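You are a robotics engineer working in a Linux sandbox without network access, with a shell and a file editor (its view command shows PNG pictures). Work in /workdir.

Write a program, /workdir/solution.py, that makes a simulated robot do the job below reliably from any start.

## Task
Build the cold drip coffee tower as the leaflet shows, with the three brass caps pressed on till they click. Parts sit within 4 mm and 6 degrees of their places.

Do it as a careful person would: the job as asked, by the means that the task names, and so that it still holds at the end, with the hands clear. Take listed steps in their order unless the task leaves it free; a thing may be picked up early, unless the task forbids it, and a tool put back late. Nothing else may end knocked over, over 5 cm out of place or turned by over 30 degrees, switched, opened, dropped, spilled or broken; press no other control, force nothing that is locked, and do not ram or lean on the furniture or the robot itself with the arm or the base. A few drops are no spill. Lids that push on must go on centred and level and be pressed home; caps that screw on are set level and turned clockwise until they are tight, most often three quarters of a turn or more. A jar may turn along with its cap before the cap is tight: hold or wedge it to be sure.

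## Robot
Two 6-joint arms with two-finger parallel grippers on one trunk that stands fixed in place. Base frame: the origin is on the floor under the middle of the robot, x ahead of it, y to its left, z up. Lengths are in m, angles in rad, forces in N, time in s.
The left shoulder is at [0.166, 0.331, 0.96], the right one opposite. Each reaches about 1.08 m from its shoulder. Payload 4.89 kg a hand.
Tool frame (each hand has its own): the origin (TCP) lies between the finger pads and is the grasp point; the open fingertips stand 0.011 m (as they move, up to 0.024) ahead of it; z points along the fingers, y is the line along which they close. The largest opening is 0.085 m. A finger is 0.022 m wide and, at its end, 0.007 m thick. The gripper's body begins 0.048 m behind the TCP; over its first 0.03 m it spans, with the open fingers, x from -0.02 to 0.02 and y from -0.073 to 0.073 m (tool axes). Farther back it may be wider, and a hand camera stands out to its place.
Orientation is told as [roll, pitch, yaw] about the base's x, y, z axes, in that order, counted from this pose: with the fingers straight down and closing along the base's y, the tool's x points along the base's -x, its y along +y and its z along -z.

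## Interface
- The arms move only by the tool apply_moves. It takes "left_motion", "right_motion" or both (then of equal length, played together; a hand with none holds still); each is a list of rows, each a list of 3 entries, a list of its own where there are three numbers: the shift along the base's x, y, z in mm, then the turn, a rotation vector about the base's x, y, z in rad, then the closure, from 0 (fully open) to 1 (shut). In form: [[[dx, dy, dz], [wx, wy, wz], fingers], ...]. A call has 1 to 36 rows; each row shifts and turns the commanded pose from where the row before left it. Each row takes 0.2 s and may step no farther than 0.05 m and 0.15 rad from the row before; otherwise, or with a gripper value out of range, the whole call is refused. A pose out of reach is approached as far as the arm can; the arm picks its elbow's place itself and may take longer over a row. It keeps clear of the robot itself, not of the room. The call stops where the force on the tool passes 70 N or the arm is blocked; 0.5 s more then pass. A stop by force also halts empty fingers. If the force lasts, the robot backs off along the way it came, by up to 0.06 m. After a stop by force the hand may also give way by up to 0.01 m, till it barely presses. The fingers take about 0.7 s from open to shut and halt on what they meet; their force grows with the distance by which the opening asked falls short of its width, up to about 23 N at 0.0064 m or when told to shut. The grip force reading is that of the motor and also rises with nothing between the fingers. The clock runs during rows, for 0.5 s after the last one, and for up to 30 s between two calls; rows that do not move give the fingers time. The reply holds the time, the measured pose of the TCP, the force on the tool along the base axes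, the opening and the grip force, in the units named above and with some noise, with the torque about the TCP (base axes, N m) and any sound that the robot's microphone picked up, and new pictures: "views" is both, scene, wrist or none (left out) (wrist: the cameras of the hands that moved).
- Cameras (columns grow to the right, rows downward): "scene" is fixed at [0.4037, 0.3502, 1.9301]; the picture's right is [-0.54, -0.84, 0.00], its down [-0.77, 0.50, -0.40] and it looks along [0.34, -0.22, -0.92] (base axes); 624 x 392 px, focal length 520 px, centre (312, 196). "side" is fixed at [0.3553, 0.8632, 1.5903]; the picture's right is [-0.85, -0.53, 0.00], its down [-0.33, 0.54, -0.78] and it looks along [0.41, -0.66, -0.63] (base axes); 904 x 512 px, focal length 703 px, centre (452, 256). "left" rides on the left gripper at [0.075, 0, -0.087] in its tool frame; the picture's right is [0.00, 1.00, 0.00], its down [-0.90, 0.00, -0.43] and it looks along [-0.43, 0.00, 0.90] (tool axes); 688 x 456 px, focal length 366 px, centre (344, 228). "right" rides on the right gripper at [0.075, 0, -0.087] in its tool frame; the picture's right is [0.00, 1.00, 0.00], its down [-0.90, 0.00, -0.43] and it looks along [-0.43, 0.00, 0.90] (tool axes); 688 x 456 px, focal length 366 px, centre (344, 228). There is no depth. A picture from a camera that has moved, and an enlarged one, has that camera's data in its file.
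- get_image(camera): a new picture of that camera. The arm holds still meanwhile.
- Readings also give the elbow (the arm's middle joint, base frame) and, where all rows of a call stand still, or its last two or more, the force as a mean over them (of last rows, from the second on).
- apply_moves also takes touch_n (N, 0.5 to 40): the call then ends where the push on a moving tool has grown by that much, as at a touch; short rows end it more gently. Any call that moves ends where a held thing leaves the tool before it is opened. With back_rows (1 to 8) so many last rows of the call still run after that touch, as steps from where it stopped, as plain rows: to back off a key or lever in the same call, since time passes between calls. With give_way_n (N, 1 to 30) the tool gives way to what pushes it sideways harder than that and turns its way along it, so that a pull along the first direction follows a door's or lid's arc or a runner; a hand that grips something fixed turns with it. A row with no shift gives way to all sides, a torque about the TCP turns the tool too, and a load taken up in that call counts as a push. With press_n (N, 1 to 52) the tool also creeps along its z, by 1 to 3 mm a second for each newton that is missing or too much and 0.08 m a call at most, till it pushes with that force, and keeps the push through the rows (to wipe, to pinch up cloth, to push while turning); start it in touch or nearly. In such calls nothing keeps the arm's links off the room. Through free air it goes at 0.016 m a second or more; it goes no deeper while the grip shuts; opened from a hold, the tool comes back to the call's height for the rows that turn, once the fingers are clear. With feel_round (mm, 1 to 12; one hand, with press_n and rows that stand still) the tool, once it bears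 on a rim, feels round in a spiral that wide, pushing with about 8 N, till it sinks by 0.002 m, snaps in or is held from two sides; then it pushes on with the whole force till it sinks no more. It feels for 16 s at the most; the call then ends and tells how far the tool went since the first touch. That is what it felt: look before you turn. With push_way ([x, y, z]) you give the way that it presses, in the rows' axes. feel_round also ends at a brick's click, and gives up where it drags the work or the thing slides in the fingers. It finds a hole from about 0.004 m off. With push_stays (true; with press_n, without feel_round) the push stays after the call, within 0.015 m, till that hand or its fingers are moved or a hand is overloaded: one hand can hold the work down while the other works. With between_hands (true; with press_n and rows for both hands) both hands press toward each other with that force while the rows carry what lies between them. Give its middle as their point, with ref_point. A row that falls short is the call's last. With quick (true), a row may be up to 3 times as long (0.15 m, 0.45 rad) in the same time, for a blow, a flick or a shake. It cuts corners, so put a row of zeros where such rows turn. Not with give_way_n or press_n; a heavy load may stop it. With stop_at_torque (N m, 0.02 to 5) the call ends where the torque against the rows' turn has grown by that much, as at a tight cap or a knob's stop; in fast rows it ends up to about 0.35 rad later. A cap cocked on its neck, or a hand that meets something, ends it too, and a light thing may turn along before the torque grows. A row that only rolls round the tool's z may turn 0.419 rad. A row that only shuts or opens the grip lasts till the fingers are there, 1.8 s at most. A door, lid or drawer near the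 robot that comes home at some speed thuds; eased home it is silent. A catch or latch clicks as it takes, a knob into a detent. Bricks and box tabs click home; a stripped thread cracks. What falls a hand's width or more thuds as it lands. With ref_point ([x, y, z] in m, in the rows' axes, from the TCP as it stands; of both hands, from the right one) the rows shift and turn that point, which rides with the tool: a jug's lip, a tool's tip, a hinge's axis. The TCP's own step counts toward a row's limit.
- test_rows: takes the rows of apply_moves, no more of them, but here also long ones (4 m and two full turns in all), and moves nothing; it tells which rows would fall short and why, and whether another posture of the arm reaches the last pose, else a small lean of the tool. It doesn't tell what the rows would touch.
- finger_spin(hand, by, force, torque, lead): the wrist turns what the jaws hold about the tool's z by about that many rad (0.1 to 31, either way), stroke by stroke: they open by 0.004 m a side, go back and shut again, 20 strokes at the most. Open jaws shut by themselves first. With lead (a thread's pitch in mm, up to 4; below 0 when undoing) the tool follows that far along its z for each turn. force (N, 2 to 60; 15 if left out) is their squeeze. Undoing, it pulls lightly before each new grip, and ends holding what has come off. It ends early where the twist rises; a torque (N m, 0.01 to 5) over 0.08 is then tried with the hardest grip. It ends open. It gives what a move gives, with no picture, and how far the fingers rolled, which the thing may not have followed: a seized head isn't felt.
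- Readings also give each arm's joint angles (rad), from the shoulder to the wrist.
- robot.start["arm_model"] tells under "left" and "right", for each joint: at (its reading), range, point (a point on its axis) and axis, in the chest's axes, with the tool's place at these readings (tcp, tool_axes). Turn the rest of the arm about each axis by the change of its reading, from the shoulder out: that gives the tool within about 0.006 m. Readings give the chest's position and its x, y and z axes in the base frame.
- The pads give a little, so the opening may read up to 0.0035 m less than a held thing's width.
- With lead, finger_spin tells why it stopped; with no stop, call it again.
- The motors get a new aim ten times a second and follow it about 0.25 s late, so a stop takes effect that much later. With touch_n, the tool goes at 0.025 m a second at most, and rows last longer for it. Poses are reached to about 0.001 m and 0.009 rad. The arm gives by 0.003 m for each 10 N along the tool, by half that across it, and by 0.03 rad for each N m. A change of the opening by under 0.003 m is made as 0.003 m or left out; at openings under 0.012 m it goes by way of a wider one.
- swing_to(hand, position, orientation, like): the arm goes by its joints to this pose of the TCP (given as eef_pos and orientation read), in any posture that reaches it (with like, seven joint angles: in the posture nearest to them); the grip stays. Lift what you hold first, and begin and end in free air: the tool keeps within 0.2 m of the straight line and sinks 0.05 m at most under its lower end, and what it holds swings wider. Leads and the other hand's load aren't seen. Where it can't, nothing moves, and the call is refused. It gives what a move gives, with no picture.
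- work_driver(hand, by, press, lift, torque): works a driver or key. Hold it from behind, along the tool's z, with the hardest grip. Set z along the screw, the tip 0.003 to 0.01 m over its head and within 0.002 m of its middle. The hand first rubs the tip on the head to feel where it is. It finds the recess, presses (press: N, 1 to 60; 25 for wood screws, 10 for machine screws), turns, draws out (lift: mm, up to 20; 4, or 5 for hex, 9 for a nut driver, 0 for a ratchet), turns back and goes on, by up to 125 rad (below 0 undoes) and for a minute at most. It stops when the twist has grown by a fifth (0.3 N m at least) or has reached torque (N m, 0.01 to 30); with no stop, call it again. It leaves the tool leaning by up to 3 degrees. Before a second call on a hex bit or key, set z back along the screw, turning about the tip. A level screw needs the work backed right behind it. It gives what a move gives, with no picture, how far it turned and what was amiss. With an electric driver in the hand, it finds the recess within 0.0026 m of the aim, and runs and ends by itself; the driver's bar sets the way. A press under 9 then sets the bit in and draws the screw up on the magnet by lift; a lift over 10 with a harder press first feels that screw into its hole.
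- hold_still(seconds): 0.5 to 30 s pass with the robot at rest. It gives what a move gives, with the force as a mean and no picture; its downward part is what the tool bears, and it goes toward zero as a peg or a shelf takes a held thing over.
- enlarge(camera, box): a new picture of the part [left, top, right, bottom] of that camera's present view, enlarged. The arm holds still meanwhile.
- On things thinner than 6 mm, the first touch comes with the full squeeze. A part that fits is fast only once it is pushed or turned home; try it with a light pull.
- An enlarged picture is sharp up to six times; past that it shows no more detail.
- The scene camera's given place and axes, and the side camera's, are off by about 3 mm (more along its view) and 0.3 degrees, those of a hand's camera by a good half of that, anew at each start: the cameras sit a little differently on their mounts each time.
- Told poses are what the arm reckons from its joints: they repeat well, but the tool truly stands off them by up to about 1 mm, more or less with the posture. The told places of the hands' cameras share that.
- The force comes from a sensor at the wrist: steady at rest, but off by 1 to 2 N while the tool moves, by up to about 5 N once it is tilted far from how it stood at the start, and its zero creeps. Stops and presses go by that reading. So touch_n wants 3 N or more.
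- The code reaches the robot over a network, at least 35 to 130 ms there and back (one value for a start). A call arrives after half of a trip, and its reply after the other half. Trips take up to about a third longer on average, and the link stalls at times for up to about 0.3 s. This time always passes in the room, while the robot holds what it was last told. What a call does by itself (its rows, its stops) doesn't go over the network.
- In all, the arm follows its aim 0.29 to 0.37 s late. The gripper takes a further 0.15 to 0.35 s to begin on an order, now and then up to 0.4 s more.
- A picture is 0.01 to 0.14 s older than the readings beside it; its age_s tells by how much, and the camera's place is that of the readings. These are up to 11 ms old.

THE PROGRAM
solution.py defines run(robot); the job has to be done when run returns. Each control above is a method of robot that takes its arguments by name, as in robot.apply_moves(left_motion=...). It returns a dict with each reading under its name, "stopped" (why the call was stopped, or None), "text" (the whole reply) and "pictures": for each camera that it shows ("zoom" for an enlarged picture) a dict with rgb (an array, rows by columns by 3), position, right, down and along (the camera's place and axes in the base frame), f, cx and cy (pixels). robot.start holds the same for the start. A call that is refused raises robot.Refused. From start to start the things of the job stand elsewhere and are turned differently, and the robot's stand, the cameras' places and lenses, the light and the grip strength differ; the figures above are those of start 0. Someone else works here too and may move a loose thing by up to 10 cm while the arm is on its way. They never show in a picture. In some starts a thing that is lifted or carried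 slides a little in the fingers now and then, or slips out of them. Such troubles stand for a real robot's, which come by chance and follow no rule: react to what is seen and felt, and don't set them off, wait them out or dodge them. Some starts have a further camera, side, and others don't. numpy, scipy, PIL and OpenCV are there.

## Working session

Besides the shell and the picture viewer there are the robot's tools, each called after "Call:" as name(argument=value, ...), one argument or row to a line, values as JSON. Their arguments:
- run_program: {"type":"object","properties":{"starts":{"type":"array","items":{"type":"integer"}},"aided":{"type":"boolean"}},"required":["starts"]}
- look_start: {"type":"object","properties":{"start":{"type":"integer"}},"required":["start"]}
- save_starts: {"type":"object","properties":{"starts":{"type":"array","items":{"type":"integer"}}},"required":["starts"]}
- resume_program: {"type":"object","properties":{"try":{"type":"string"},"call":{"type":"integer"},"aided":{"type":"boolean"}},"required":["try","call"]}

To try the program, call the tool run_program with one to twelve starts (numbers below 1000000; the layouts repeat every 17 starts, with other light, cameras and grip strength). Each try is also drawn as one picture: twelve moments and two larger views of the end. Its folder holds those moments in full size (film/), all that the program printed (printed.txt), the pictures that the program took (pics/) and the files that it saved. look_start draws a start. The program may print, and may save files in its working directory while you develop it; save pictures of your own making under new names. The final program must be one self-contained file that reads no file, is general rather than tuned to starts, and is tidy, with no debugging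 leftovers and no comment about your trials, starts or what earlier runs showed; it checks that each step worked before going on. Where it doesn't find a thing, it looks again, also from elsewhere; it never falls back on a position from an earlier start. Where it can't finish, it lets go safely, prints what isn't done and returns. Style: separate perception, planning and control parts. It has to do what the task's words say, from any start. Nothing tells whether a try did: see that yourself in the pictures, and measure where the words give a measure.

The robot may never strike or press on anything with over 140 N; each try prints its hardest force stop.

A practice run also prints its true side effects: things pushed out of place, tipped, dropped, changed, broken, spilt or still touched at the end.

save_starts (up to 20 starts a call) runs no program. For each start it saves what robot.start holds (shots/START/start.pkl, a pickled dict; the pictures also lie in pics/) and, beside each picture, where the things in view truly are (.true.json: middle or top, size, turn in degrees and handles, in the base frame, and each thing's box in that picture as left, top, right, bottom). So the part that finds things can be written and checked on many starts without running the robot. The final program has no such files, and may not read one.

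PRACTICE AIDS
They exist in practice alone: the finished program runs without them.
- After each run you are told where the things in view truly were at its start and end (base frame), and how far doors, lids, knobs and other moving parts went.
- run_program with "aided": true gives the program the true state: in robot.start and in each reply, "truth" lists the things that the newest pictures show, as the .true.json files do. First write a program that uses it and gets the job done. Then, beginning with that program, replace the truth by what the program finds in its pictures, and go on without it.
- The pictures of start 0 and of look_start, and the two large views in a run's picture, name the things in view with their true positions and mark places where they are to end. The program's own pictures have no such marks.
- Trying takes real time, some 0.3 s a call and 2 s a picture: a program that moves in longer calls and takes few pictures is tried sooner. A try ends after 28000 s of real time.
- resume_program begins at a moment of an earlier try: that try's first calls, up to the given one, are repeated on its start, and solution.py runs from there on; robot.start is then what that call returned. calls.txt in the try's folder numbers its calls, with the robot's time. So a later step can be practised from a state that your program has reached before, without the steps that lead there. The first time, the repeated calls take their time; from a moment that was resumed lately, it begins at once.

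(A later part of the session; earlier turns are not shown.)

View /tmp/v.png

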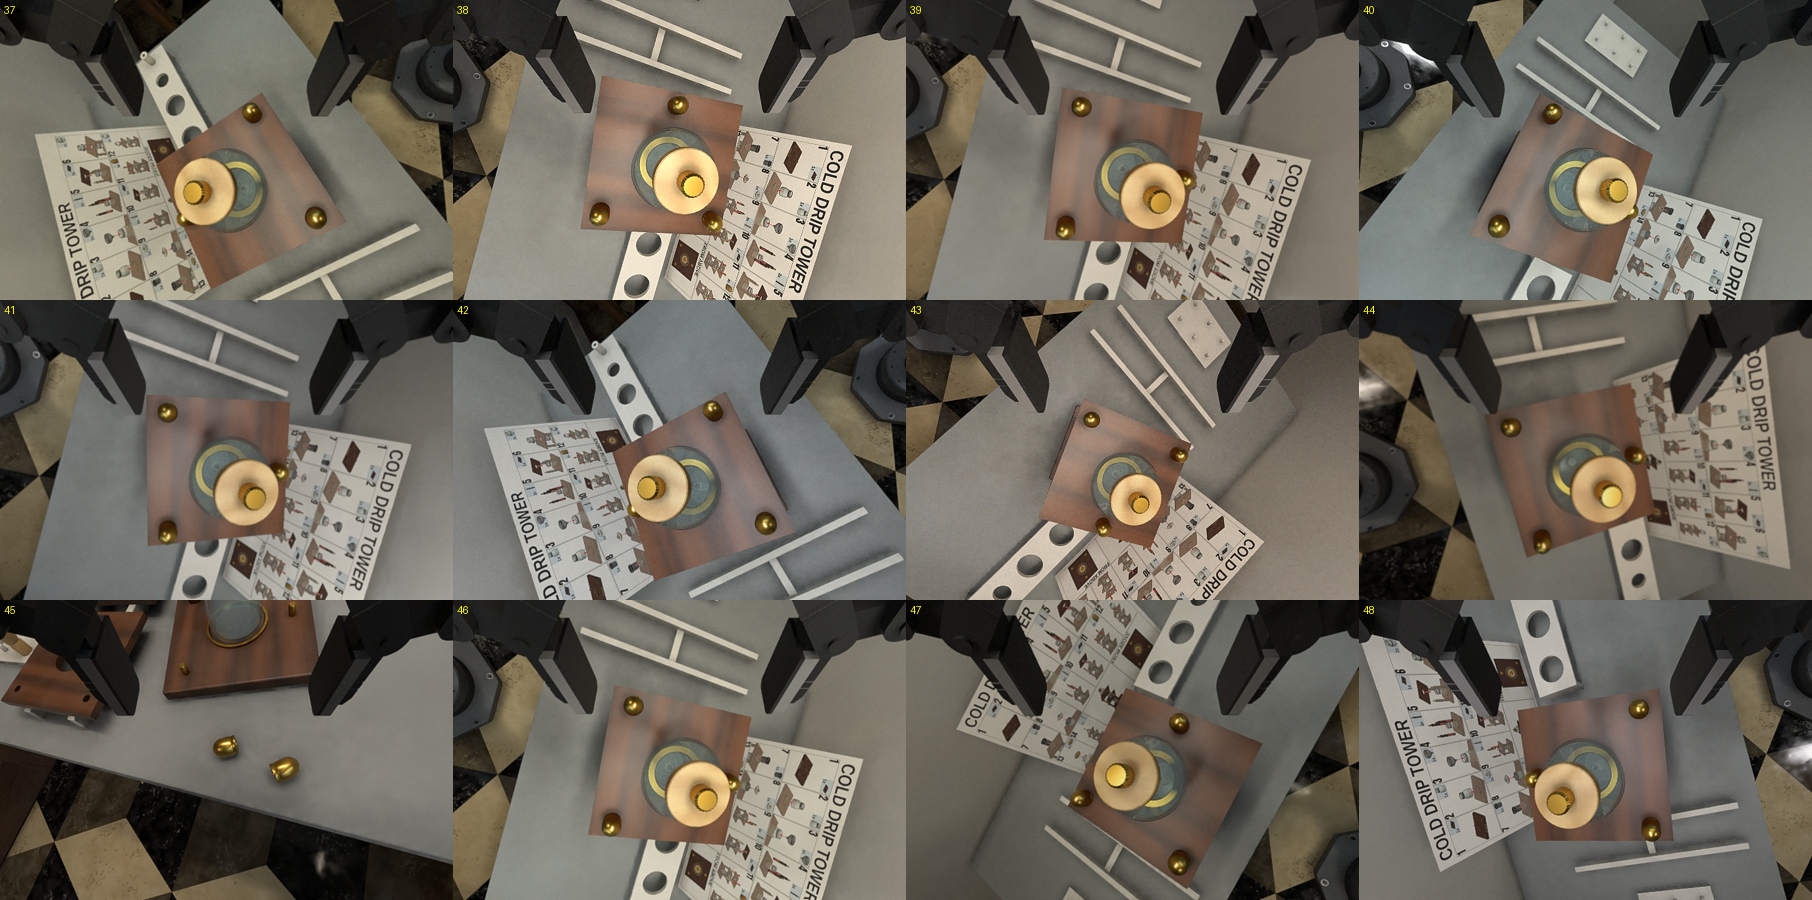

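```bash
cd /workdir; for f in runs/02[0-7]_*/log.txt; do awk -v f=${f:5:12} '/^STEP/{st=$2" "$3" "$4} (/left the tool/ && /^    #/ || /DROP|SEARCH|slipped out/) && st ~ /post/ {print f, "["st"]", $0}' $f; done | sed 's/stopped in row/row/; s/the held thing left the tool/LEFT/; s/array//g' | cut -c1-235
```

```text
021_start3/l [long post 0]     #77 t=171 {} | row 7 (left hand): LEFT {'heard': 'thud'} F [1.1, 1.2, -0.4] z 1057.4
025_start0/l [long post 0]   DROP long post 0 row 4 30 [917.2 474.9 906.9] lean 0
025_start0/l [long post 0]   SEARCH 135 ['long post'] looks 1 found [('long post', ([1012.1,  478.5,  751.3]), 90)] truth [((1.012, 0.479, 0.752), 90)]
025_start0/l [short post 2]   DROP short post 2 row 13 30 [860.6 272.3 868.9] lean 0
025_start0/l [short post 2]   SEARCH 281 ['short post'] looks 1 found [('short post', ([800.1, 273.5, 751.5]), 90)] truth [((0.799, 0.275, 0.757), 98)]
025_start0/l [short post 0]   DROP short post 0 row 15 23 [818.8 237.8 923.9] lean 0
025_start0/l [short post 0]   SEARCH 336 ['short post'] looks 1 found [('short post', ([849. , 209.5, 771.7]), 91)] truth [((0.846, 0.209, 0.775), 99)]
025_start0/l [short post 0]   SEARCH 358 ['base', 'short post'] looks 10 found [('short post', ([655. ,  11. , 751.5]), 90)] truth [((0.822, 0.028, 0.757), 0), ((0.892, 0.052, 0.973), 1), ((0.8, -0.081, 0.975), 11)]
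025_start1/l [long post 1]   DROP long post 1 row 13 41 [872.5 509.4 961.8] lean 0
025_start1/l [long post 1]   SEARCH 98 ['long post'] looks 10 found [] truth [((0.907, 0.436, 0.788), 90)]
025_start12/ [long post 0]   DROP long post 0 row 4 31 [916.2 475.6 907.4] lean 0
025_start12/ [long post 0]   SEARCH 163 ['long post'] looks 1 found [('long post', ([915.6, 477.1, 831. ]), 0)] truth [((0.916, 0.477, 0.831), 0)]
025_start12/ [short post 2]   DROP short post 2 row 10 32 [847.5 297.2 861.9] lean 0
025_start12/ [short post 2]   SEARCH 283 ['short post'] looks 1 found [('short post', ([772.3, 289.7, 751.4]), 90)] truth [((0.773, 0.29, 0.752), 90)]
025_start15/ [long post 0]   DROP long post 0 row 5 37 [921.7 472.  916.3] lean 0
025_start15/ [long post 0]   SEARCH 129 ['long post'] looks 2 found [('long post', ([1029.8,  488.2,  751.3]), 90)] truth [((1.03, 0.489, 0.752), 90)]
025_start15/ [short post 0]   DROP short post 0 row 6 28 [903.6 336.5 896.1] lean 0
025_start15/ [short post 0]   SEARCH 721 ['short post'] looks 2 found [('short post', ([969.8, 362.3, 751.5]), 90)] truth [((0.905, 0.337, 0.843), 0), ((0.97, 0.363, 0.751), 90)]
025_start16/ [short post 1]   DROP short post 1 row 28 41 [739.3 101.6 955.3] lean 0
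025_start16/ [short post 1]   SEARCH 281 ['short post'] looks 1 found [('short post', ([746.1,  99. , 806. ]), 0)] truth [((0.746, 0.099, 0.806), 0)]
025_start2/l [long post 0]   DROP long post 0 row 8 32 [680.2 351.8 847.7] lean 0
025_start2/l [long post 0]   SEARCH 97 ['long post'] looks 1 found [('long post', ([679.1, 351.3, 821. ]), 0)] truth [((0.679, 0.351, 0.821), 0)]
025_start2/l [short post 0]   DROP short post 0 row 9 22 [821.7 289.2 877.2] lean 0
025_start2/l [short post 0]   SEARCH 268 ['short post'] looks 1 found [('short post', ([822. , 289.1, 806. ]), 0)] truth [((0.821, 0.289, 0.806), 0)]
025_start2/l [short post 1]   DROP short post 1 row 4 23 [881.7 328.  877.7] lean 0
025_start2/l [short post 1]   SEARCH 322 ['short post'] looks 1 found [('short post', ([880.4, 326.4, 806. ]), 0)] truth [((0.88, 0.326, 0.806), 0)]
025_start4/l [short post 1]   DROP short post 1 row 7 39 [824.8 315.2 853. ] lean 0
025_start4/l [short post 1]   SEARCH 231 ['short post'] looks 4 found [('short post', ([895.5, 309.7, 788.4]), 90)] truth [((0.896, 0.309, 0.788), 90)]
025_start4/l [short post 0]   DROP short post 0 row 5 49 [922.1 303.9 854. ] lean 80
025_start4/l [short post 0]   SEARCH 289 ['short post'] looks 3 found [('short post', ([919.5, 308.3, 788.3]), 90)] truth [((0.92, 0.308, 0.789), 90)]
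025_start6/l [short post 1]   DROP short post 1 row 8 34 [845.5 242.2 845.1] lean 0
025_start6/l [short post 1]   SEARCH 299 ['short post'] looks 1 found [('short post', ([760.4, 226.4, 751.5]), 90)] truth [((0.76, 0.226, 0.752), 90)]
025_start7/l [long post 2]   DROP long post 2 row 4 42 [734.7 372.6 852.8] lean 0
025_start7/l [long post 2]   SEARCH 92 ['long post'] looks 10 found [] truth [((0.735, 0.373, 0.821), 0)]
025_start8/l [long post 1]   DROP long post 1 row 30 46 [865.8 170.5 949. ] lean 4
025_start8/l [long post 1]   SEARCH 127 ['long post'] looks 10 found [] truth [((0.82, 0.118, 0.771), 90)]
026_start30/ [long post 1]   DROP long post 1 row 25 35 [812.2 151.8 878.2] lean 3
026_start30/ [long post 1]   SEARCH 145 long post from [812.2 151.7 858.2] looks 2 cpu 11 found [(([807.1, 153.9, 858. ]), 0)] truth [((0.808, 0.154, 0.858), 0)]
026_start30/ [short post 1]   DROP short post 1 row 3 28 [884.9 343.7 853.9] lean 0
026_start30/ [short post 1]   SEARCH 308 short post from [884.8 343.6 805.9] looks 2 cpu 10 found [(([883.5, 331.7, 805.9]), 0)] truth [((0.884, 0.332, 0.806), 0)]
026_start31/ [long post 1]     #147 t=389 {} | row 14 (left hand): LEFT {} F [-1.8, 1.6, -0.6] z 909.8
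026_start31/ [long post 1]   SEARCH 153 long post from [933.  398.6 820.9] looks 9 cpu 43 found [(([904.1, 591.5, 738.5]), 90)] truth [((1.143, 0.696, 0.012), 90)]
026_start33/ [long post 2]   DROP long post 2 row 5 36 [726.  493.  852.6] lean 0
026_start33/ [long post 2]   SEARCH 124 long post from [726.  493.  821.2] looks 2 cpu 9 found [(([725.4, 492.7, 820.9]), 0)] truth [((0.725, 0.493, 0.821), 0)]
026_start33/ [long post 1]   DROP long post 1 row 9 44 [929.1 491.1 902.4] lean 0
026_start33/ [long post 1]   SEARCH 179 long post from [929.  491.1 830.8] looks 2 cpu 8 found [(([1060.2,  524.1,  750.8]), 90)] truth [((1.06, 0.525, 0.752), 90)]
026_start33/ [long post 1]     #198 t=536 {} | row 8 (left hand): LEFT {'heard': 'thud'} F [0.6, 0.2, -0.7] z 843.1
026_start33/ [long post 1]   SEARCH 204 long post from [1031.5  473.   754.7] looks 2 cpu 8 found [(([1017.1,  447.3,  748.6]), 90)] truth [((1.017, 0.448, 0.752), 90)]
026_start33/ [short post 0]   DROP short post 0 row 4 19 [843.6 427.6 877.8] lean 0
026_start33/ [short post 0]   SEARCH 438 short post from [843.5 427.6 805.8] looks 2 cpu 11 found [(([844.5, 428.7, 805.7]), 0)] truth [((0.844, 0.429, 0.806), 0)]
026_start34/ [long post 1]   DROP long post 1 row 9 43 [851.8 460.2 935.3] lean 0
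026_start34/ [long post 1]   SEARCH 128 long post from [852.  460.3 830.8] looks 2 cpu 13 found [(([851.9, 460.6, 830.8]), 0)] truth [((0.853, 0.461, 0.831), 0)]
026_start34/ [short post 1]   DROP short post 1 row 8 31 [834.7 322.9 913. ] lean 0
026_start34/ [short post 1]   SEARCH 295 short post from [834.8 323.  831. ] looks 2 cpu 10 found [(([861.6, 400.1, 758.3]), 87)] truth [((0.863, 0.402, 0.761), 82)]
026_start35/ [long post 2]   DROP long post 2 row 12 37 [815.2 510.3 965.2] lean 0
026_start35/ [long post 2]   SEARCH 80 long post from [815.2 510.3 831.2] looks 2 cpu 13 found [(([813.2, 490.8, 821. ]), 0)] truth [((0.813, 0.491, 0.821), 0)]
026_start35/ [long post 1]   DROP long post 1 row 20 43 [844.2 424.1 893.3] lean 5
026_start35/ [long post 1]   SEARCH 126 long post from [844.2 424.1 857.5] looks 2 cpu 11 found [(([927.4, 428.1, 788.5]), 90)] truth [((0.927, 0.429, 0.788), 90)]
026_start35/ [long post 0]   DROP long post 0 row 5 53 [893.1 416.5 816.9] lean 92
026_start35/ [long post 0]   SEARCH 165 long post from [893.2 416.6 790.7] looks 2 cpu 10 found [(([892.8, 414.9, 788.3]), 90)] truth [((0.893, 0.415, 0.789), 90)]
026_start35/ [short post 2]   SEARCH 504 short post from [915.9 146.9 973. ] looks 18 cpu 124 found [] truth [((0.989, 0.533, 0.752), 90)]
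026_start36/ [long post 0]   DROP long post 0 row 3 32 [751.3 411.9 860.3] lean 1
026_start36/ [long post 0]   SEARCH 118 long post from [751.4 411.8 830.9] looks 2 cpu 12 found [(([654. , 418.1, 750.9]), 90)] truth [((0.654, 0.418, 0.751), 90)]
026_start36/ [short post 2]   DROP short post 2 row 26 36 [ 830.3  -18.4 1070.4] lean 1
026_start36/ [short post 2]   SEARCH 373 short post from [ 830.2  -18.3 1023.1] looks 3 cpu 13 found [(([917.9,  65.3, 768.9]), 75)] truth [((0.918, 0.065, 0.768), 75)]
027_start42/ [short post 1]     #211 t=562 {} | row 12 (left hand): LEFT {'heard': 'thud'} F [-0.1, -0.1, -3.3] z 956.7
027_start42/ [short post 1]   SEARCH 218 short post from [897.4 333.3 842.9] looks 2 cpu 13 found [(([897.7, 384.9, 806. ]), 0)] truth []
027_start45/ [long post 2]     #79 t=225 {} | row 8 (left hand): LEFT {'heard': 'thud'} F [-0.9, 2.2, -1.4] z 1010.7
027_start45/ [long post 2]   SEARCH 86 long post from [802.6 479.9 831. ] looks 40 cpu 296 found [] truth []
```

View /workdir/runs/027_start45/film.png

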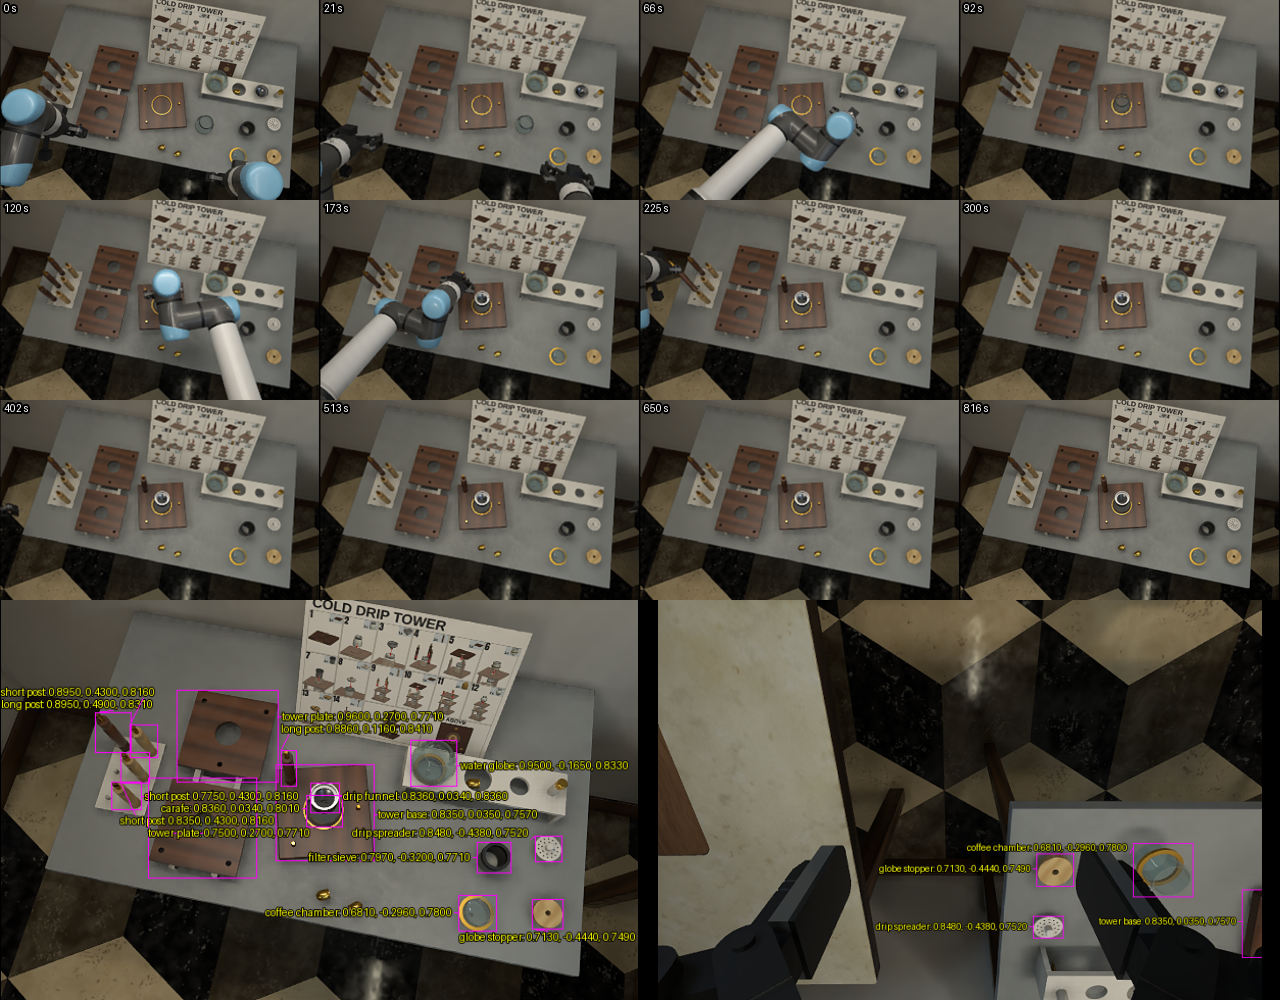

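```bash
cd /workdir; grep -h "SLID" runs/02[37]_*/log.txt | awk '{$2=""; print}' | sed 's/  */ /g' | cut -c1-110 | head -70; cat /tmp/r1.py | head -40
```

```text
SLID short post 1 d [-32.6 4.5 -29.6] w20.8 sup 0.32 n 103 lean 20.8
SLID spreader 1 d [0.5 0.1 3.1] w1.9 sup 0.83 n 79 lean 2.2
SLID cap 1 d [-2.3 -0.1 0.1] w1.5 sup 0.21 n 37 lean 88.9
SLID funnel 1 d [ 1.5 -0. 0.3] w2.4 sup 0.54 n 200 lean 2.3
SLID short post 1 d [ 0.3 0.1 -3.4] w0.3 sup 0.72 n 112 lean 0.5
SLID short post 1 d [-0.2 0.1 -2.4] w0.3 sup 0.72 n 115 lean 0.4
SLID plate 1 d [-0.4 -1.1 -0.9] w0.6 sup 0.84 n 60 lean 0.3
SLID plate 1 d [ 1. 1.1 -0.3] w0.7 sup 0.97 n 59 lean 0.0
SLID cap 1 d [ 0.1 -0. -3.2] w1.4 sup 0.66 n 73 lean 2.0
SLID plate 1 d [ 0.9 -0.3 -7.2] w0.3 sup 0.79 n 61 lean 0.2
SLID plate 1 d [-0.3 -1.3 -0.4] w0.8 sup 0.84 n 65 lean 0.0
SLID cap 1 d [-3.6 0.6 0.7] w9.6 sup 0.58 n 38 lean 80.2
SLID plate 1 d [ 0.7 0.2 -4.3] w0.5 sup 0.86 n 59 lean 0.5
SLID short post 1 d [ 0.6 0.2 -2.9] w0.6 sup 0.75 n 111 lean 0.5
SLID plate 1 d [-0.5 -1.1 -1. ] w0.6 sup 0.95 n 58 lean 0.7
SLID cap 1 d [ 0.1 -0.1 -2.3] w0.2 sup 0.71 n 65 lean 89.9
SLID plate 1 d [-0.9 -1. -1.2] w0.9 sup 0.90 n 58 lean 0.6
SLID long post 1 d [-0.3 0.2 -3.2] w0.1 sup 0.84 n 166 lean 0.3
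SLID short post 1 d [-83.7 30.5 -21.1] w46.3 sup 0.68 n 95 lean 46.3
SLID plate 1 d [ 0.8 -0.2 -12.4] w1.2 sup 0.90 n 68 lean 1.3
SLID short post 1 d [ 3.8 -1.2 -4.2] w1.2 sup 0.75 n 120 lean 1.3
SLID plate 1 d [-0.3 -0.7 -4.8] w3.3 sup 0.51 n 82 lean 3.2
SLID plate 1 d [ 0.2 -0.7 -0.9] w0.7 sup 0.92 n 54 lean 1.0
SLID plate 1 d [-1.3 0.9 -0.5] w0.7 sup 0.87 n 70 lean 0.4
SLID chamber 1 d [-0.1 -0.3 -6.5] w0.7 sup 0.80 n 223 lean 0.4
SLID cap 1 d [ 3.8 -1. 11.4] w41.9 sup 0.95 n 47 lean 41.8
SLID cap 1 d [ 0.8 0.6 -1.5] w31.2 sup 0.63 n 62 lean 31.5
SLID cap 1 d [ 0.3 -0.1 0.1] w2.0 sup 0.57 n 49 lean 1.9
import sys,time; sys.path.insert(0,'/workdir/dev')
from rp import *
np.set_printoptions(precision=3,suppress=True,linewidth=170)
def diag(router,start,goal):
    ends=np.array([start,goal]); rooms=router.room(ends); print('rooms',rooms/MM,'joints',ends)
    print('poses',router.arm.poses(ends)[:,:3,3],router.arm.poses(ends)[:,:3,2])
    t0=time.time(); r=router.route(start,goal); print('route',r is not None and len(r),'%.1fs'%(time.time()-t0))
    if r is not None: print(router.arm.poses(r)[:,:3,3])
    return r
w,built,s=state('026_start30',478); st=leaflet_steps(built['base'])[-2]; th=w.all('stopper')[0]
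p=plan_transfers(th,w.without(th),st.target(built),st.depth*MM); a=p[0].pick; arm=p[0].arm
print(a.empty_way,a.opening,a.leeway)
goal=arm.joints(shifted(a.tool,a.empty_way)[None])[0]; start=arm.joints(WAITING['right'][None])[0]
for _ in range(3): diag(Router(arm,w.things,a.opening),start,goal)
w,built,s=state('026_start32',448); st=leaflet_steps(built['base'])[-1]; th=w.all('needle')[0]
p=plan_transfers(th,w.without(th),st.target(built),st.depth*MM); a=p[0].pick; arm=p[0].arm; t=p[0]
print(a.loaded_way,a.opening,a.leeway,t.target[:3,3],t.target[:3,2])
load=Load(th,arm,t.grip,inverse(a.meant),.5,np.zeros(3)); b=plan_putting(load,t.target,t.depth,w.without(th))
start=arm.joints(shifted(a.tool,a.loaded_way)[None])[0]; goal=arm.joints(shifted(b.tool,b.loaded_way)[None])[0]
for _ in range(3): diag(Router(arm,w.without(th),t.grip.width,carry(inverse(load.hold),th.shape.skin)),start,goal)
```

```bash
cd /workdir; echo 41; awk '/^STEP short post/{c++} c>=3' runs/027_start41/log.txt | cut -c1-190 | head -75
```

```text
41
STEP short post 0 #256 t=652 real=1407 cpu=103
  plan short post [895.2 329.9 816. ] l45/h76/1.7
      pre c0.87 left41 short post 1 d [ 0.9 -0.2  0. ] w0.0 sup 0.85 n 0 lean 0.0 
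      grasp left42 short post 1 d [ 0.  -0.2  0. ] w0.0 sup 0.78 n 152 lean 0.0 
    shut #262 22.4 36.6
      fit_illusion left42 short post 1 d [ 0.1 -0.  -0. ] w0.0 sup 0.78 n 152 lean 0.0 
      hand left43 short post 1 d [-0.1  0.2 -0.2] w0.2 sup 0.76 n 112 lean 0.1 
      hand left44 short post 1 d [-0.3 -0.2 -0.3] w0.1 sup 0.74 n 112 lean 0.1 
      fit_bearers left44 short post 9 d [ 0.8 -1.1  0. ] w0.0 sup 0.53 n 586 lean 0.0 
      fit_bearers left44 long post 1 d [0.5 0.1 0. ] w0.0 sup 0.65 n 38 lean 0.0 
    #268 t=681 {'touch_n': 5} | stopped in row 19 (left hand): touch {} F [-1.8, 1.8, 2.4] z 983.6
    lowered to -0.1 lateral [-0.4 -0. ]
      verify left45 short post 1 d [-0.5  0.4  0. ] w0.0 sup 0.64 n 199 lean 0.0 
STEP upper plate #271 t=686 real=1475 cpu=104
  plan plate [959.6 170.4 771. ] FAIL
  !! #271 no way to get at the plate
  look [960.  174.5 754.3] 11 ('left46', array([870.6, 175.4, 999.7])) {'plate': 1}
      best [960.9 169.7 768.5] lean 0 75(9)
  look [959.3 169.6 774.5] 45 ('left47', array([959.9, 340.9, 994.3])) {'plate': 1}
      best [960.3 169.2 769.5] lean 0 74(9) 70(10)
      sight plate [959.8 169.6 769.5] lean 0 yaw 0 sup 0.84 col 0.88 ov 1.00 
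  SEARCH 271 plate from [959.6 170.4 746. ] looks 2 cpu 11 found [(array([959.8, 169.6, 769.5]), 0)] truth []
STEP upper plate #276 t=727 real=1570 cpu=137
  plan plate [959.8 169.6 769.5] FAIL
  !! #276 no way to get at the plate
  look [960.  174.5 754.3] 11 ('left48', array([870.3, 174.9, 999.7])) {'plate': 1}
      best [960.6 170.1 768.8] lean 0 75(9)
  look [959.1 170.1 774.8] 45 ('left49', array([960.4, 340.6, 994.1])) {'plate': 1}
      best [960.1 169.6 769.8] lean 1 74(9) 69(10)
      sight plate [959.8 169.7 769.8] lean 0 yaw 0 sup 0.84 col 0.87 ov 1.00 
  SEARCH 276 plate from [959.8 169.6 746. ] looks 2 cpu 11 found [(array([959.8, 169.7, 769.8]), 0)] truth []
  look [791.  -14.7 981.5] 30 ('left50', array([ 827.7,   50. , 1186.5])) {}
      verify left50 short post 1 d [-0.7  0.2  0. ] w0.0 sup 0.80 n 195 lean 0.0 
  look [ 827.8 -150.   981.5] 30 ('left51', array([ 761.1,  -33.9, 1154.5])) {}
      verify left51 short post 1 d [-0.3  0.2  0. ] w0.0 sup 0.84 n 203 lean 0.0 
  look [937.1 -43.4 981.5] 30 ('left52', array([ 937.3,  135.2, 1107.7])) {}
      verify left52 short post 1 d [0.1 0.2 0. ] w0.0 sup 0.11 n 202 lean 0.0 
  !! #286 the short post isn't in its place
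  look [929.3 -52.  922.4] 15 ('right44', array([ 841.7,  -51.2, 1165.4])) {'short post': 1}
      best [928.9 -41.  971.3] lean 0 42(10)
  look [928.4 -42.7 979.8] 30 ('right45', array([ 928.5, -176.6, 1150.8])) {'short post': 1}
      best [928.6 -40.8 971.4] lean 0 40(10) 72(10)
      sight short post [928.6 -40.9 972.9] lean 0 yaw 0 sup 0.78 col 0.85 ov 0.93 
  SEARCH 286 short post from [937.8 -45.  972. ] looks 2 cpu 12 found [(array([928.6, -40.9, 972.9]), 0)] truth []
STEP short post 2 #292 t=829 real=1759 cpu=183
  plan short post [928.6 -40.9 972.9] r45/h76/1.7
      pre c0.85 right46 short post 1 d [-0.1 -0.1  0. ] w0.0 sup 0.82 n 0 lean 0.0 
      grasp right47 short post 1 d [ 0.6 -0.1  0. ] w0.0 sup 0.75 n 82 lean 0.0 
    shut #299 22.4 36.5
      fit_illusion right47 short post 1 d [ 0.7  0.2 -0.1] w0.0 sup 0.75 n 82 lean 0.0 
      hand right48 short post 1 d [-0.4 -0.2 -0.3] w0.2 sup 0.69 n 109 lean 0.1 
      hand right49 short post 1 d [-0.5 -0.2 -0.3] w0.2 sup 0.72 n 108 lean 0.4 
      fit_bearers right49 short post 9 d [-0.8 -0.7  0. ] w0.0 sup 0.53 n 102 lean 0.0 
      fit_bearers right49 long post 1 d [0.5 0.3 0. ] w0.0 sup 0.45 n 30 lean 0.0 
    #305 t=860 {'touch_n': 5} | stopped in row 19 (right hand): touch {} F [1.9, -0.7, 4.8] z 983.3
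    lowered to 0.1 lateral [ 0.2 -0.1]
      verify right50 short post 1 d [ 0.2 -0.2  0. ] w0.0 sup 0.77 n 165 lean 0.0 
STEP upper plate #308 t=864 real=1832 cpu=184
  plan plate [959.8 169.7 769.8] l0/h12/1.8+r0/h12/2.3
      pre c0.84 left53 plate 1 d [-0.1  0.2 -0. ] w0.0 sup 0.90 n 0 lean 0.0 
      grasp left54 plate 1 d [0.3 0.1 0. ] w0.1 sup 0.90 n 68 lean 0.0 
    shut #315 61.199999999999996 36.8
      fit_illusion left54 plate 1 d [-0.1 -0.1  0.2] w0.0 sup 0.88 n 68 lean 0.0 
      hand left55 plate 1 d [1.1 0.1 0.3] w0.2 sup 0.94 n 52 lean 0.3 
      hand left56 plate 1 d [-0.1 -0.9  0.6] w0.3 sup 0.92 n 52 lean 0.7 
    #321 t=899 {'touch_n': 5} | stopped in row 10 (left hand): touch {} F [0.1, 0.7, -1.3] z 777.1
    lowered to -0.3 lateral [-0.3  0.4]
      verify left57 plate 1 d [-0.2  0.8  0. ] w0.0 sup 0.91 n 169 lean 0.0 
STEP upper plate #324 t=904 real=1903 cpu=186
  plan plate [749.7 171.5 771. ] r0/h12/2.3
  look [864.2 -67.9 997.5] 24 ('right51', array([ 793.1, -108. , 1222.4])) {}
      verify right51 short post 1 d [0.  0.1 0. ] w0.0 sup 0.81 n 201 lean 0.0 
      verify right51 short post 1 d [-0.2  0.5  0. ] w0.0 sup 0.85 n 189 lean 0.0 
      verify right51 short post 1 d [-0.6  0.9  0. ] w0.0 sup 0.88 n 191 lean 0.0 
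      verify right51 spreader 1 d [-1.2 -0.6  0. ] w0.0 sup 0.85 n 126 lean 0.0 
```

```bash
cd /workdir; awk '/^STEP short post/{c++} c>=1 && c<3' runs/027_start41/log.txt | cut -c1-190 | head -50; echo 43;  awk '/^STEP upper plate/{c++} c>=1' runs/027_start43/log.txt | cut -c1-150 | grep -v "fit_illusion" | head -120
```

```text
STEP short post 2 #191 t=519 real=1102 cpu=93
  plan short post [775.3 330.1 816. ] l45/h76/1.7
      pre c0.93 left22 short post 1 d [ 0.5 -0.3  0. ] w0.0 sup 0.80 n 0 lean 0.0 
      grasp left23 short post 1 d [ 0.  -0.2  0. ] w0.0 sup 0.78 n 148 lean 0.0 
    shut #198 22.4 36.9
      fit_illusion left23 short post 1 d [ 0.1 -0.  -0. ] w0.0 sup 0.78 n 148 lean 0.0 
      hand left24 short post 1 d [-0.3  0.  -0.3] w0.1 sup 0.75 n 111 lean 0.4 
      SLID left25 short post 1 d [-83.7  30.5 -21.1] w46.3 sup 0.68 n 95 lean 46.3 
      fit_bearers left25 spreader 7 d [-0.6 -1.   0. ] w0.0 sup 0.67 n 112 lean 0.0 
      fit_bearers left25 long post 1 d [0. 0. 0.] w0.0 sup 0.00 n 0 lean 0.0 
      hand left26 short post 1 d [-0.4  0.3 -0. ] w0.1 sup 0.76 n 93 lean 0.7 
      fit_bearers left26 spreader 7 d [0. 0. 0.] w0.0 sup 0.00 n 0 lean 0.0 
      fit_bearers left26 long post 1 d [0. 0. 0.] w0.0 sup 0.00 n 0 lean 0.0 
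    #206 t=559 {'touch_n': 5} | stopped in row 8 (left hand): touch {} F [-4.0, 2.4, 3.1] z 1051.4
    lowered to 18.5 lateral [0.4 0.2]
      hand left27 short post 1 d [-0.5  0.1 -0.1] w0.1 sup 0.73 n 93 lean 0.3 
      fit_bearers left27 spreader 7 d [0. 0. 0.] w0.0 sup 0.00 n 0 lean 0.0 
      fit_bearers left27 long post 1 d [0. 0. 0.] w0.0 sup 0.00 n 0 lean 0.0 
    #210 t=564 {'touch_n': 5} | stopped in row 8 (left hand): touch {} F [-3.4, 2.1, 2.9] z 1051.4
    lowered to 18.5 lateral [-0.6 -0.1]
      hand left28 short post 1 d [-0.6  0.1 -0.1] w0.2 sup 0.70 n 93 lean 0.1 
      fit_bearers left28 spreader 7 d [0. 0. 0.] w0.0 sup 0.00 n 0 lean 0.0 
      fit_bearers left28 long post 1 d [0. 0. 0.] w0.0 sup 0.00 n 0 lean 0.0 
    #214 t=570 {'touch_n': 5} | stopped in row 8 (left hand): touch {} F [-3.9, 2.3, 2.7] z 1051.5
    lowered to 18.6 lateral [-0.3 -0.2]
      hand left29 short post 1 d [-0.6  0.1 -0.1] w0.2 sup 0.73 n 93 lean 0.2 
      fit_bearers left29 spreader 7 d [0. 0. 0.] w0.0 sup 0.00 n 0 lean 0.0 
      fit_bearers left29 long post 1 d [0. 0. 0.] w0.0 sup 0.00 n 0 lean 0.0 
    #218 t=576 {'touch_n': 5} | stopped in row 7 (left hand): touch {} F [-3.7, 2.2, 2.8] z 1051.3
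    lowered to 18.4 lateral [-1.1 -0.8]
      hand left30 short post 1 d [-0.7  0.1 -0.1] w0.2 sup 0.73 n 93 lean 0.1 
      fit_bearers left30 spreader 7 d [0. 0. 0.] w0.0 sup 0.00 n 0 lean 0.0 
      fit_bearers left30 long post 1 d [0. 0. 0.] w0.0 sup 0.00 n 0 lean 0.0 
    #222 t=582 {'touch_n': 5} | stopped in row 8 (left hand): touch {} F [-3.7, 2.3, 2.7] z 1051.3
    lowered to 18.4 lateral [-1.6  0.1]
      hand left31 short post 1 d [-0.8  0.1 -0.1] w0.2 sup 0.74 n 93 lean 0.2 
      fit_bearers left31 spreader 7 d [0. 0. 0.] w0.0 sup 0.00 n 0 lean 0.0 
      fit_bearers left31 long post 1 d [0. 0. 0.] w0.0 sup 0.00 n 0 lean 0.0 
    #226 t=587 {'touch_n': 5} | stopped in row 7 (left hand): touch {} F [-3.5, 2.1, 2.5] z 1051.5
    lowered to 18.6 lateral [0.2 0.1]
      hand left32 short post 1 d [-0.7  0.1 -0.1] w0.2 sup 0.74 n 93 lean 0.3 
      fit_bearers left32 spreader 7 d [0. 0. 0.] w0.0 sup 0.00 n 0 lean 0.0 
      fit_bearers left32 long post 1 d [0. 0. 0.] w0.0 sup 0.00 n 0 lean 0.0 
    #230 t=593 {'touch_n': 5} | stopped in row 7 (left hand): touch {} F [-3.5, 2.5, 3.2] z 1051.2
    lowered to 18.3 lateral [-0.8  0.4]
      hand left33 short post 1 d [-0.7  0.  -0.1] w0.2 sup 0.74 n 93 lean 0.2 
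      fit_bearers left33 spreader 7 d [0. 0. 0.] w0.0 sup 0.00 n 0 lean 0.0 
      fit_bearers left33 long post 1 d [0. 0. 0.] w0.0 sup 0.00 n 0 lean 0.0 
      hand left34 short post 1 d [-0.7  0.  -0.1] w0.2 sup 0.73 n 93 lean 0.5 
      fit_bearers left34 spreader 7 d [0. 0. 0.] w0.0 sup 0.00 n 0 lean 0.0 
43
STEP upper plate #220 t=597 real=1270 cpu=92
  plan plate [956.6 270.8 771. ] l0/h12/2.1+l8/h12/3.1
      pre c0.84 left52 plate 1 d [-0.4 -0.3  0. ] w93.4 sup 0.33 n 0 lean 0.0 
STEP upper plate #223 t=605 real=1281 cpu=93
  plan plate [956.2 270.5 771. ] l8/h12/3.1
  look [879.7  39.3 997.5] 24 ('left53', array([ 839.3,  109.9, 1220.7])) {}
      verify left53 short post 1 d [0.1 0.6 0. ] w0.0 sup 0.75 n 192 lean 0.0 
      verify left53 short post 1 d [1.7 1.1 0. ] w0.0 sup 0.78 n 202 lean 0.0 
      verify left53 short post 1 d [ 1.7 -0.7  0. ] w0.0 sup 0.92 n 196 lean 0.0 
      verify left53 spreader 1 d [ 2.1 -0.1  0. ] w0.0 sup 0.85 n 125 lean 0.0 
      verify left53 sieve 1 d [ 0.7 -0.1  0. ] w0.0 sup 0.68 n 99 lean 0.0 
      verify left53 chamber 1 d [-0.1  0.   0. ] w0.0 sup 0.91 n 108 lean 0.0 
      pre c0.89 left54 plate 1 d [-0.2  0.4 -0. ] w0.7 sup 0.35 n 0 lean 0.0 
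      grasp left55 plate 1 d [-0.5 -0.4  0. ] w0.0 sup 0.19 n 78 lean 0.0 
    shut #231 63.2 38.9
      hand left56 plate 1 d [-1.1  0.1 -2.1] w0.5 sup 0.53 n 73 lean 0.6 
      hand left57 plate 1 d [-1.3 -0.2 -2. ] w0.7 sup 0.51 n 75 lean 1.0 
      fit_bearers left57 short post 4 d [-0.  -0.2  0. ] w0.0 sup 0.03 n 18 lean 0.0 
      fit_bearers left57 short post 1 d [0. 0. 0.] w0.0 sup 0.00 n 0 lean 0.0 
      fit_bearers left57 short post 1 d [ 0. -0.  0.] w0.0 sup 0.08 n 19 lean 0.0 
      fit_bearers left57 short post 1 d [0. 0. 0.] w0.0 sup 0.00 n 0 lean 0.0 
    #237 t=641 {'touch_n': 5} | stopped in row 10 (left hand): touch {} F [0.7, -0.3, -0.9] z 1051.3
    lowered to 25.8 lateral [-1.2  0. ]
      hand left58 plate 1 d [-1.2 -0.2 -2.2] w1.2 sup 0.53 n 74 lean 0.9 
      fit_bearers left58 short post 4 d [0.2 0.2 0. ] w0.0 sup 0.08 n 24 lean 0.0 
      fit_bearers left58 short post 1 d [0. 0. 0.] w0.0 sup 0.00 n 0 lean 0.0 
      fit_bearers left58 short post 1 d [0.1 0.1 0. ] w0.0 sup 0.05 n 22 lean 0.0 
      fit_bearers left58 short post 1 d [0. 0. 0.] w0.0 sup 0.00 n 0 lean 0.0 
    #241 t=648 {'touch_n': 5} | stopped in row 10 (left hand): touch {} F [0.3, 0.9, -0.5] z 1051.8
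    lowered to 26.2 lateral [-1.2 -0. ]
      hand left59 plate 1 d [-0.9  0.  -2.1] w0.8 sup 0.43 n 74 lean 0.7 
      fit_bearers left59 short post 4 d [ 0.4 -0.2  0. ] w0.0 sup 0.05 n 19 lean 0.0 
      fit_bearers left59 short post 1 d [0. 0. 0.] w0.0 sup 0.00 n 0 lean 0.0 
      fit_bearers left59 short post 1 d [0.  0.1 0. ] w0.0 sup 0.08 n 19 lean 0.0 
      fit_bearers left59 short post 1 d [0. 0. 0.] w0.0 sup 0.00 n 0 lean 0.0 
    #245 t=654 {'touch_n': 5} | stopped in row 10 (left hand): touch {} F [0.0, 0.2, -1.1] z 1052.0
    lowered to 26.7 lateral [-0.1  0.6]
      hand left60 plate 1 d [-1.3 -0.1 -2.6] w1.1 sup 0.51 n 74 lean 0.6 
      fit_bearers left60 short post 4 d [0.2 0.4 0. ] w0.0 sup 0.03 n 16 lean 0.0 
      fit_bearers left60 short post 1 d [0. 0. 0.] w0.0 sup 0.00 n 0 lean 0.0 
      fit_bearers left60 short post 1 d [-0.   0.1  0. ] w0.0 sup 0.05 n 15 lean 0.0 
      fit_bearers left60 short post 1 d [0. 0. 0.] w0.0 sup 0.00 n 0 lean 0.0 
    #249 t=661 {'touch_n': 5} | stopped in row 10 (left hand): touch {} F [1.0, -0.3, -1.4] z 1052.2
    lowered to 26.5 lateral [-1.2  0.5]
      hand left61 plate 1 d [-1.3 -0.1 -2.6] w1.3 sup 0.49 n 74 lean 0.3 
      fit_bearers left61 short post 4 d [0.3 0.2 0. ] w0.0 sup 0.13 n 43 lean 0.0 
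      fit_bearers left61 short post 1 d [0. 0. 0.] w0.0 sup 0.00 n 0 lean 0.0 
      fit_bearers left61 short post 1 d [ 0.1 -0.   0. ] w0.0 sup 0.12 n 41 lean 0.0 
      fit_bearers left61 short post 1 d [0. 0. 0.] w0.0 sup 0.00 n 0 lean 0.0 
  !! #251 the tower isn't where it was
      hand left62 plate 1 d [-1.1  0.3 -2.6] w1.0 sup 0.49 n 73 lean 1.3 
    #256 t=679 {'touch_n': 5} | stopped in row 11 (left hand): touch {} F [0.1, 0.8, -1.6] z 777.5
    lowered to -1.6 lateral [-0.1  0. ]
      verify left63 plate 1 d [-1.  -0.4  0. ] w0.5 sup 0.38 n 195 lean 0.0 
  look [956.6 269.2 777. ] 45 ('left64', array([ 862.1,  270.4, 1035.3])) {}
      verify left64 plate 1 d [-1.2 -0.9  0. ] w0.5 sup 0.43 n 195 lean 0.0 
  look [879.4  29.5 762.3] 104 ('right23', array([641.2,  28.5, 929.2])) {}
      verify right23 base 1 d [ 0.2 -0.6  0. ] w0.1 sup 0.76 n 146 lean 0.0 
  look [919.1 121.1 981.5] 30 ('left65', array([ 852.8,  236.3, 1151.4])) {}
      verify left65 short post 1 d [0.5 2.  0. ] w0.0 sup 0.75 n 205 lean 0.0 
  look [791.8  62.3 981.5] 30 ('left66', array([ 827.8,  126.1, 1184.9])) {}
      verify left66 short post 1 d [0.  0.3 0. ] w0.0 sup 0.73 n 195 lean 0.0 
  look [915.2 -32.8 981.5] 30 ('right24', array([ 915. , -167.8, 1154.5])) {}
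      verify right24 short post 1 d [ 2.  -1.6  0. ] w0.0 sup 0.87 n 205 lean 0.0 
STEP upper plate #273 t=730 real=1526 cpu=100
  plan plate [955.4 269.9 771. ] l8/h12/3.1
  look [881.2  39.6 997.5] 24 ('left67', array([ 839.8,  110.2, 1221.3])) {}
      verify left67 short post 1 d [-0.2 -0.4  0. ] w0.0 sup 0.73 n 192 lean 0.0 
      verify left67 short post 1 d [-1.9  1.4  0. ] w0.0 sup 0.80 n 201 lean 0.0 
      verify left67 short post 1 d [-0.6 -1.8  0. ] w0.0 sup 0.90 n 196 lean 0.0 
      verify left67 spreader 1 d [-0.1  0.1  0. ] w0.0 sup 0.83 n 125 lean 0.0 
      verify left67 sieve 1 d [-0.   0.2  0. ] w0.0 sup 0.64 n 101 lean 0.0 
      verify left67 chamber 1 d [-0.1  0.   0. ] w0.0 sup 0.91 n 107 lean 0.0 
      pre c0.86 left68 plate 1 d [-1.4  0.1  0. ] w0.1 sup 0.32 n 0 lean 0.0 
      grasp left69 plate 1 d [-0.3  0.3  0. ] w0.1 sup 0.18 n 78 lean 0.0 
    shut #282 63.2 38.9
      hand left70 plate 1 d [-1.   0.1 -2.3] w0.4 sup 0.46 n 73 lean 0.5 
      hand left71 plate 1 d [-1.4 -0.2 -2.1] w0.7 sup 0.46 n 73 lean 0.9 
      fit_bearers left71 short post 4 d [-0.1  0.7  0. ] w0.0 sup 0.09 n 25 lean 0.0 
      fit_bearers left71 short post 1 d [0. 0. 0.] w0.0 sup 0.00 n 0 lean 0.0 
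      fit_bearers left71 short post 1 d [-0.   0.1  0. ] w0.0 sup 0.07 n 21 lean 0.0 
      fit_bearers left71 short post 1 d [0. 0. 0.] w0.0 sup 0.00 n 0 lean 0.0 
    #289 t=774 {'touch_n': 5} | stopped in row 11 (left hand): touch {} F [-0.2, -0.2, -1.1] z 1051.0
    lowered to 25.3 lateral [-1.  -0.1]
      hand left72 plate 1 d [-1.1 -0.1 -2.4] w1.2 sup 0.45 n 73 lean 0.9 
      fit_bearers left72 short post 4 d [0.2 0.4 0. ] w0.0 sup 0.13 n 27 lean 0.0 
      fit_bearers left72 short post 1 d [0. 0. 0.] w0.0 sup 0.00 n 0 lean 0.0 
      fit_bearers left72 short post 1 d [0.1 0.2 0. ] w0.0 sup 0.12 n 24 lean 0.0 
      fit_bearers left72 short post 1 d [0. 0. 0.] w0.0 sup 0.00 n 0 lean 0.0 
    #293 t=780 {'touch_n': 5} | stopped in row 10 (left hand): touch {} F [0.2, 0.2, -0.8] z 1051.3
    lowered to 25.5 lateral [-1.2  0.4]
      hand left73 plate 1 d [-0.8  0.1 -1.7] w0.3 sup 0.35 n 75 lean 1.1 
      fit_bearers left73 short post 4 d [-0.5 -0.4  0. ] w0.0 sup 0.11 n 16 lean 0.0 
      fit_bearers left73 short post 1 d [0. 0. 0.] w0.0 sup 0.00 n 0 lean 0.0 
      fit_bearers left73 short post 1 d [-0.1  0.   0. ] w0.0 sup 0.05 n 16 lean 0.0 
      fit_bearers left73 short post 1 d [0. 0. 0.] w0.0 sup 0.00 n 0 lean 0.0 
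    #297 t=787 {'touch_n': 5} | stopped in row 10 (left hand): touch {} F [0.5, -0.1, -1.5] z 1052.2
    lowered to 26.8 lateral [-0.6 -0.2]
      hand left74 plate 1 d [-1.5 -0.1 -3. ] w1.1 sup 0.43 n 74 lean 0.8 
      fit_bearers left74 short post 4 d [0.6 0.  0. ] w0.0 sup 0.09 n 16 lean 0.0 
      fit_bearers left74 short post 1 d [0. 0. 0.] w0.0 sup 0.00 n 0 lean 0.0 
      fit_bearers left74 short post 1 d [ 0. -0.  0.] w0.0 sup 0.06 n 16 lean 0.0 
      fit_bearers left74 short post 1 d [0. 0. 0.] w0.0 sup 0.00 n 0 lean 0.0 
    #301 t=793 {'touch_n': 5} | stopped in row 10 (left hand): touch {} F [1.0, -0.4, -1.4] z 1052.9
    lowered to 26.7 lateral [-0.8  0.5]
      hand left75 plate 1 d [-1.4 -0.1 -3.1] w1.2 sup 0.44 n 72 lean 0.1 
      fit_bearers left75 short post 4 d [ 0.5 -0.8  0. ] w0.0 sup 0.10 n 37 lean 0.0 
      fit_bearers left75 short post 1 d [0. 0. 0.] w0.0 sup 0.00 n 0 lean 0.0 
      fit_bearers left75 short post 1 d [ 0. -0.  0.] w0.0 sup 0.09 n 44 lean 0.0 
      fit_bearers left75 short post 1 d [0. 0. 0.] w0.0 sup 0.00 n 0 lean 0.0 
    #305 t=800 {'touch_n': 5} | stopped in row 11 (left hand): touch {} F [0.3, 0.6, -0.3] z 1052.8
    lowered to 26.6 lateral [-0.8 -0.1]
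      hand left76 plate 1 d [-1.4 -0.1 -3.1] w1.2 sup 0.46 n 72 lean 0.1 
      fit_bearers left76 short post 4 d [-0.3 -0.   0. ] w0.0 sup 0.07 n 18 lean 0.0 
      fit_bearers left76 short post 1 d [0. 0. 0.] w0.0 sup 0.00 n 0 lean 0.0 
      fit_bearers left76 short post 1 d [-0.1 -0.   0. ] w0.0 sup 0.08 n 17 lean 0.0 
      fit_bearers left76 short post 1 d [0. 0. 0.] w0.0 sup 0.00 n 0 lean 0.0 
    #309 t=807 {'touch_n': 5} | stopped in row 10 (left hand): touch {} F [0.1, 0.2, -0.6] z 1053.0
    lowered to 26.7 lateral [-1.6  0.2]
      hand left77 plate 1 d [-1.4 -0.1 -3.1] w1.5 sup 0.48 n 74 lean 0.1 
```

```bash
cd /workdir; cat dev/rp.py
```

```text
"""helpers to replay a run offline"""
from data import *; from viz import draw
import os
def picfile(run,name):
    import re; c,k=re.match(r'([a-z]+)(\d+)',name).groups()
    fs=sorted(glob.glob(f'/workdir/runs/{run}/pics/*_{c}.png'),key=lambda f:int(os.path.basename(f).split('_')[0])); fs=[f for f in fs if not os.path.basename(f).startswith('000_')]
    return fs[int(k)-1]
def state(run,n):
    s=pickle.load(open(f'/workdir/runs/{run}/state{n:03d}.pkl','rb')); w=World(); w.things=[Thing(*t) for t in s['things']]
    return w,{k:w.things[i] for k,i in s['built'].items()},s
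def recs(run): return pickle.load(open(f'/workdir/runs/{run}/recs.pkl','rb'))
def view_of(run,r): return View(load(picfile(run,r['name'])),r['camera'],r['blockers'],r['grey'])
def things(l): return [Thing(*t) for t in l]
def show(run,names,out='/tmp/o.png',cols=3,scale=0.7):
    from mont import mont; mont([picfile(run,n) for n in names],out,cols,scale,1.3)
def run_survey(run):
    f=sorted(glob.glob(f'/workdir/runs/{run}/state*.pkl'))[0]; s=pickle.load(open(f,'rb')); V=[]
    for h in HANDS:
        for k in range(2,6):
            p=load(picfile(run,f'{h}{k}')); cam=told_camera(p); T=cam@inverse(CAMERA_MOUNT)
            V.append(View(p,T@s['mounts'][h],placed_balls(T[None],hand_balls(0.0852))[0][:-3],s['greys'][h]))
    return V,things(s['things'])
```

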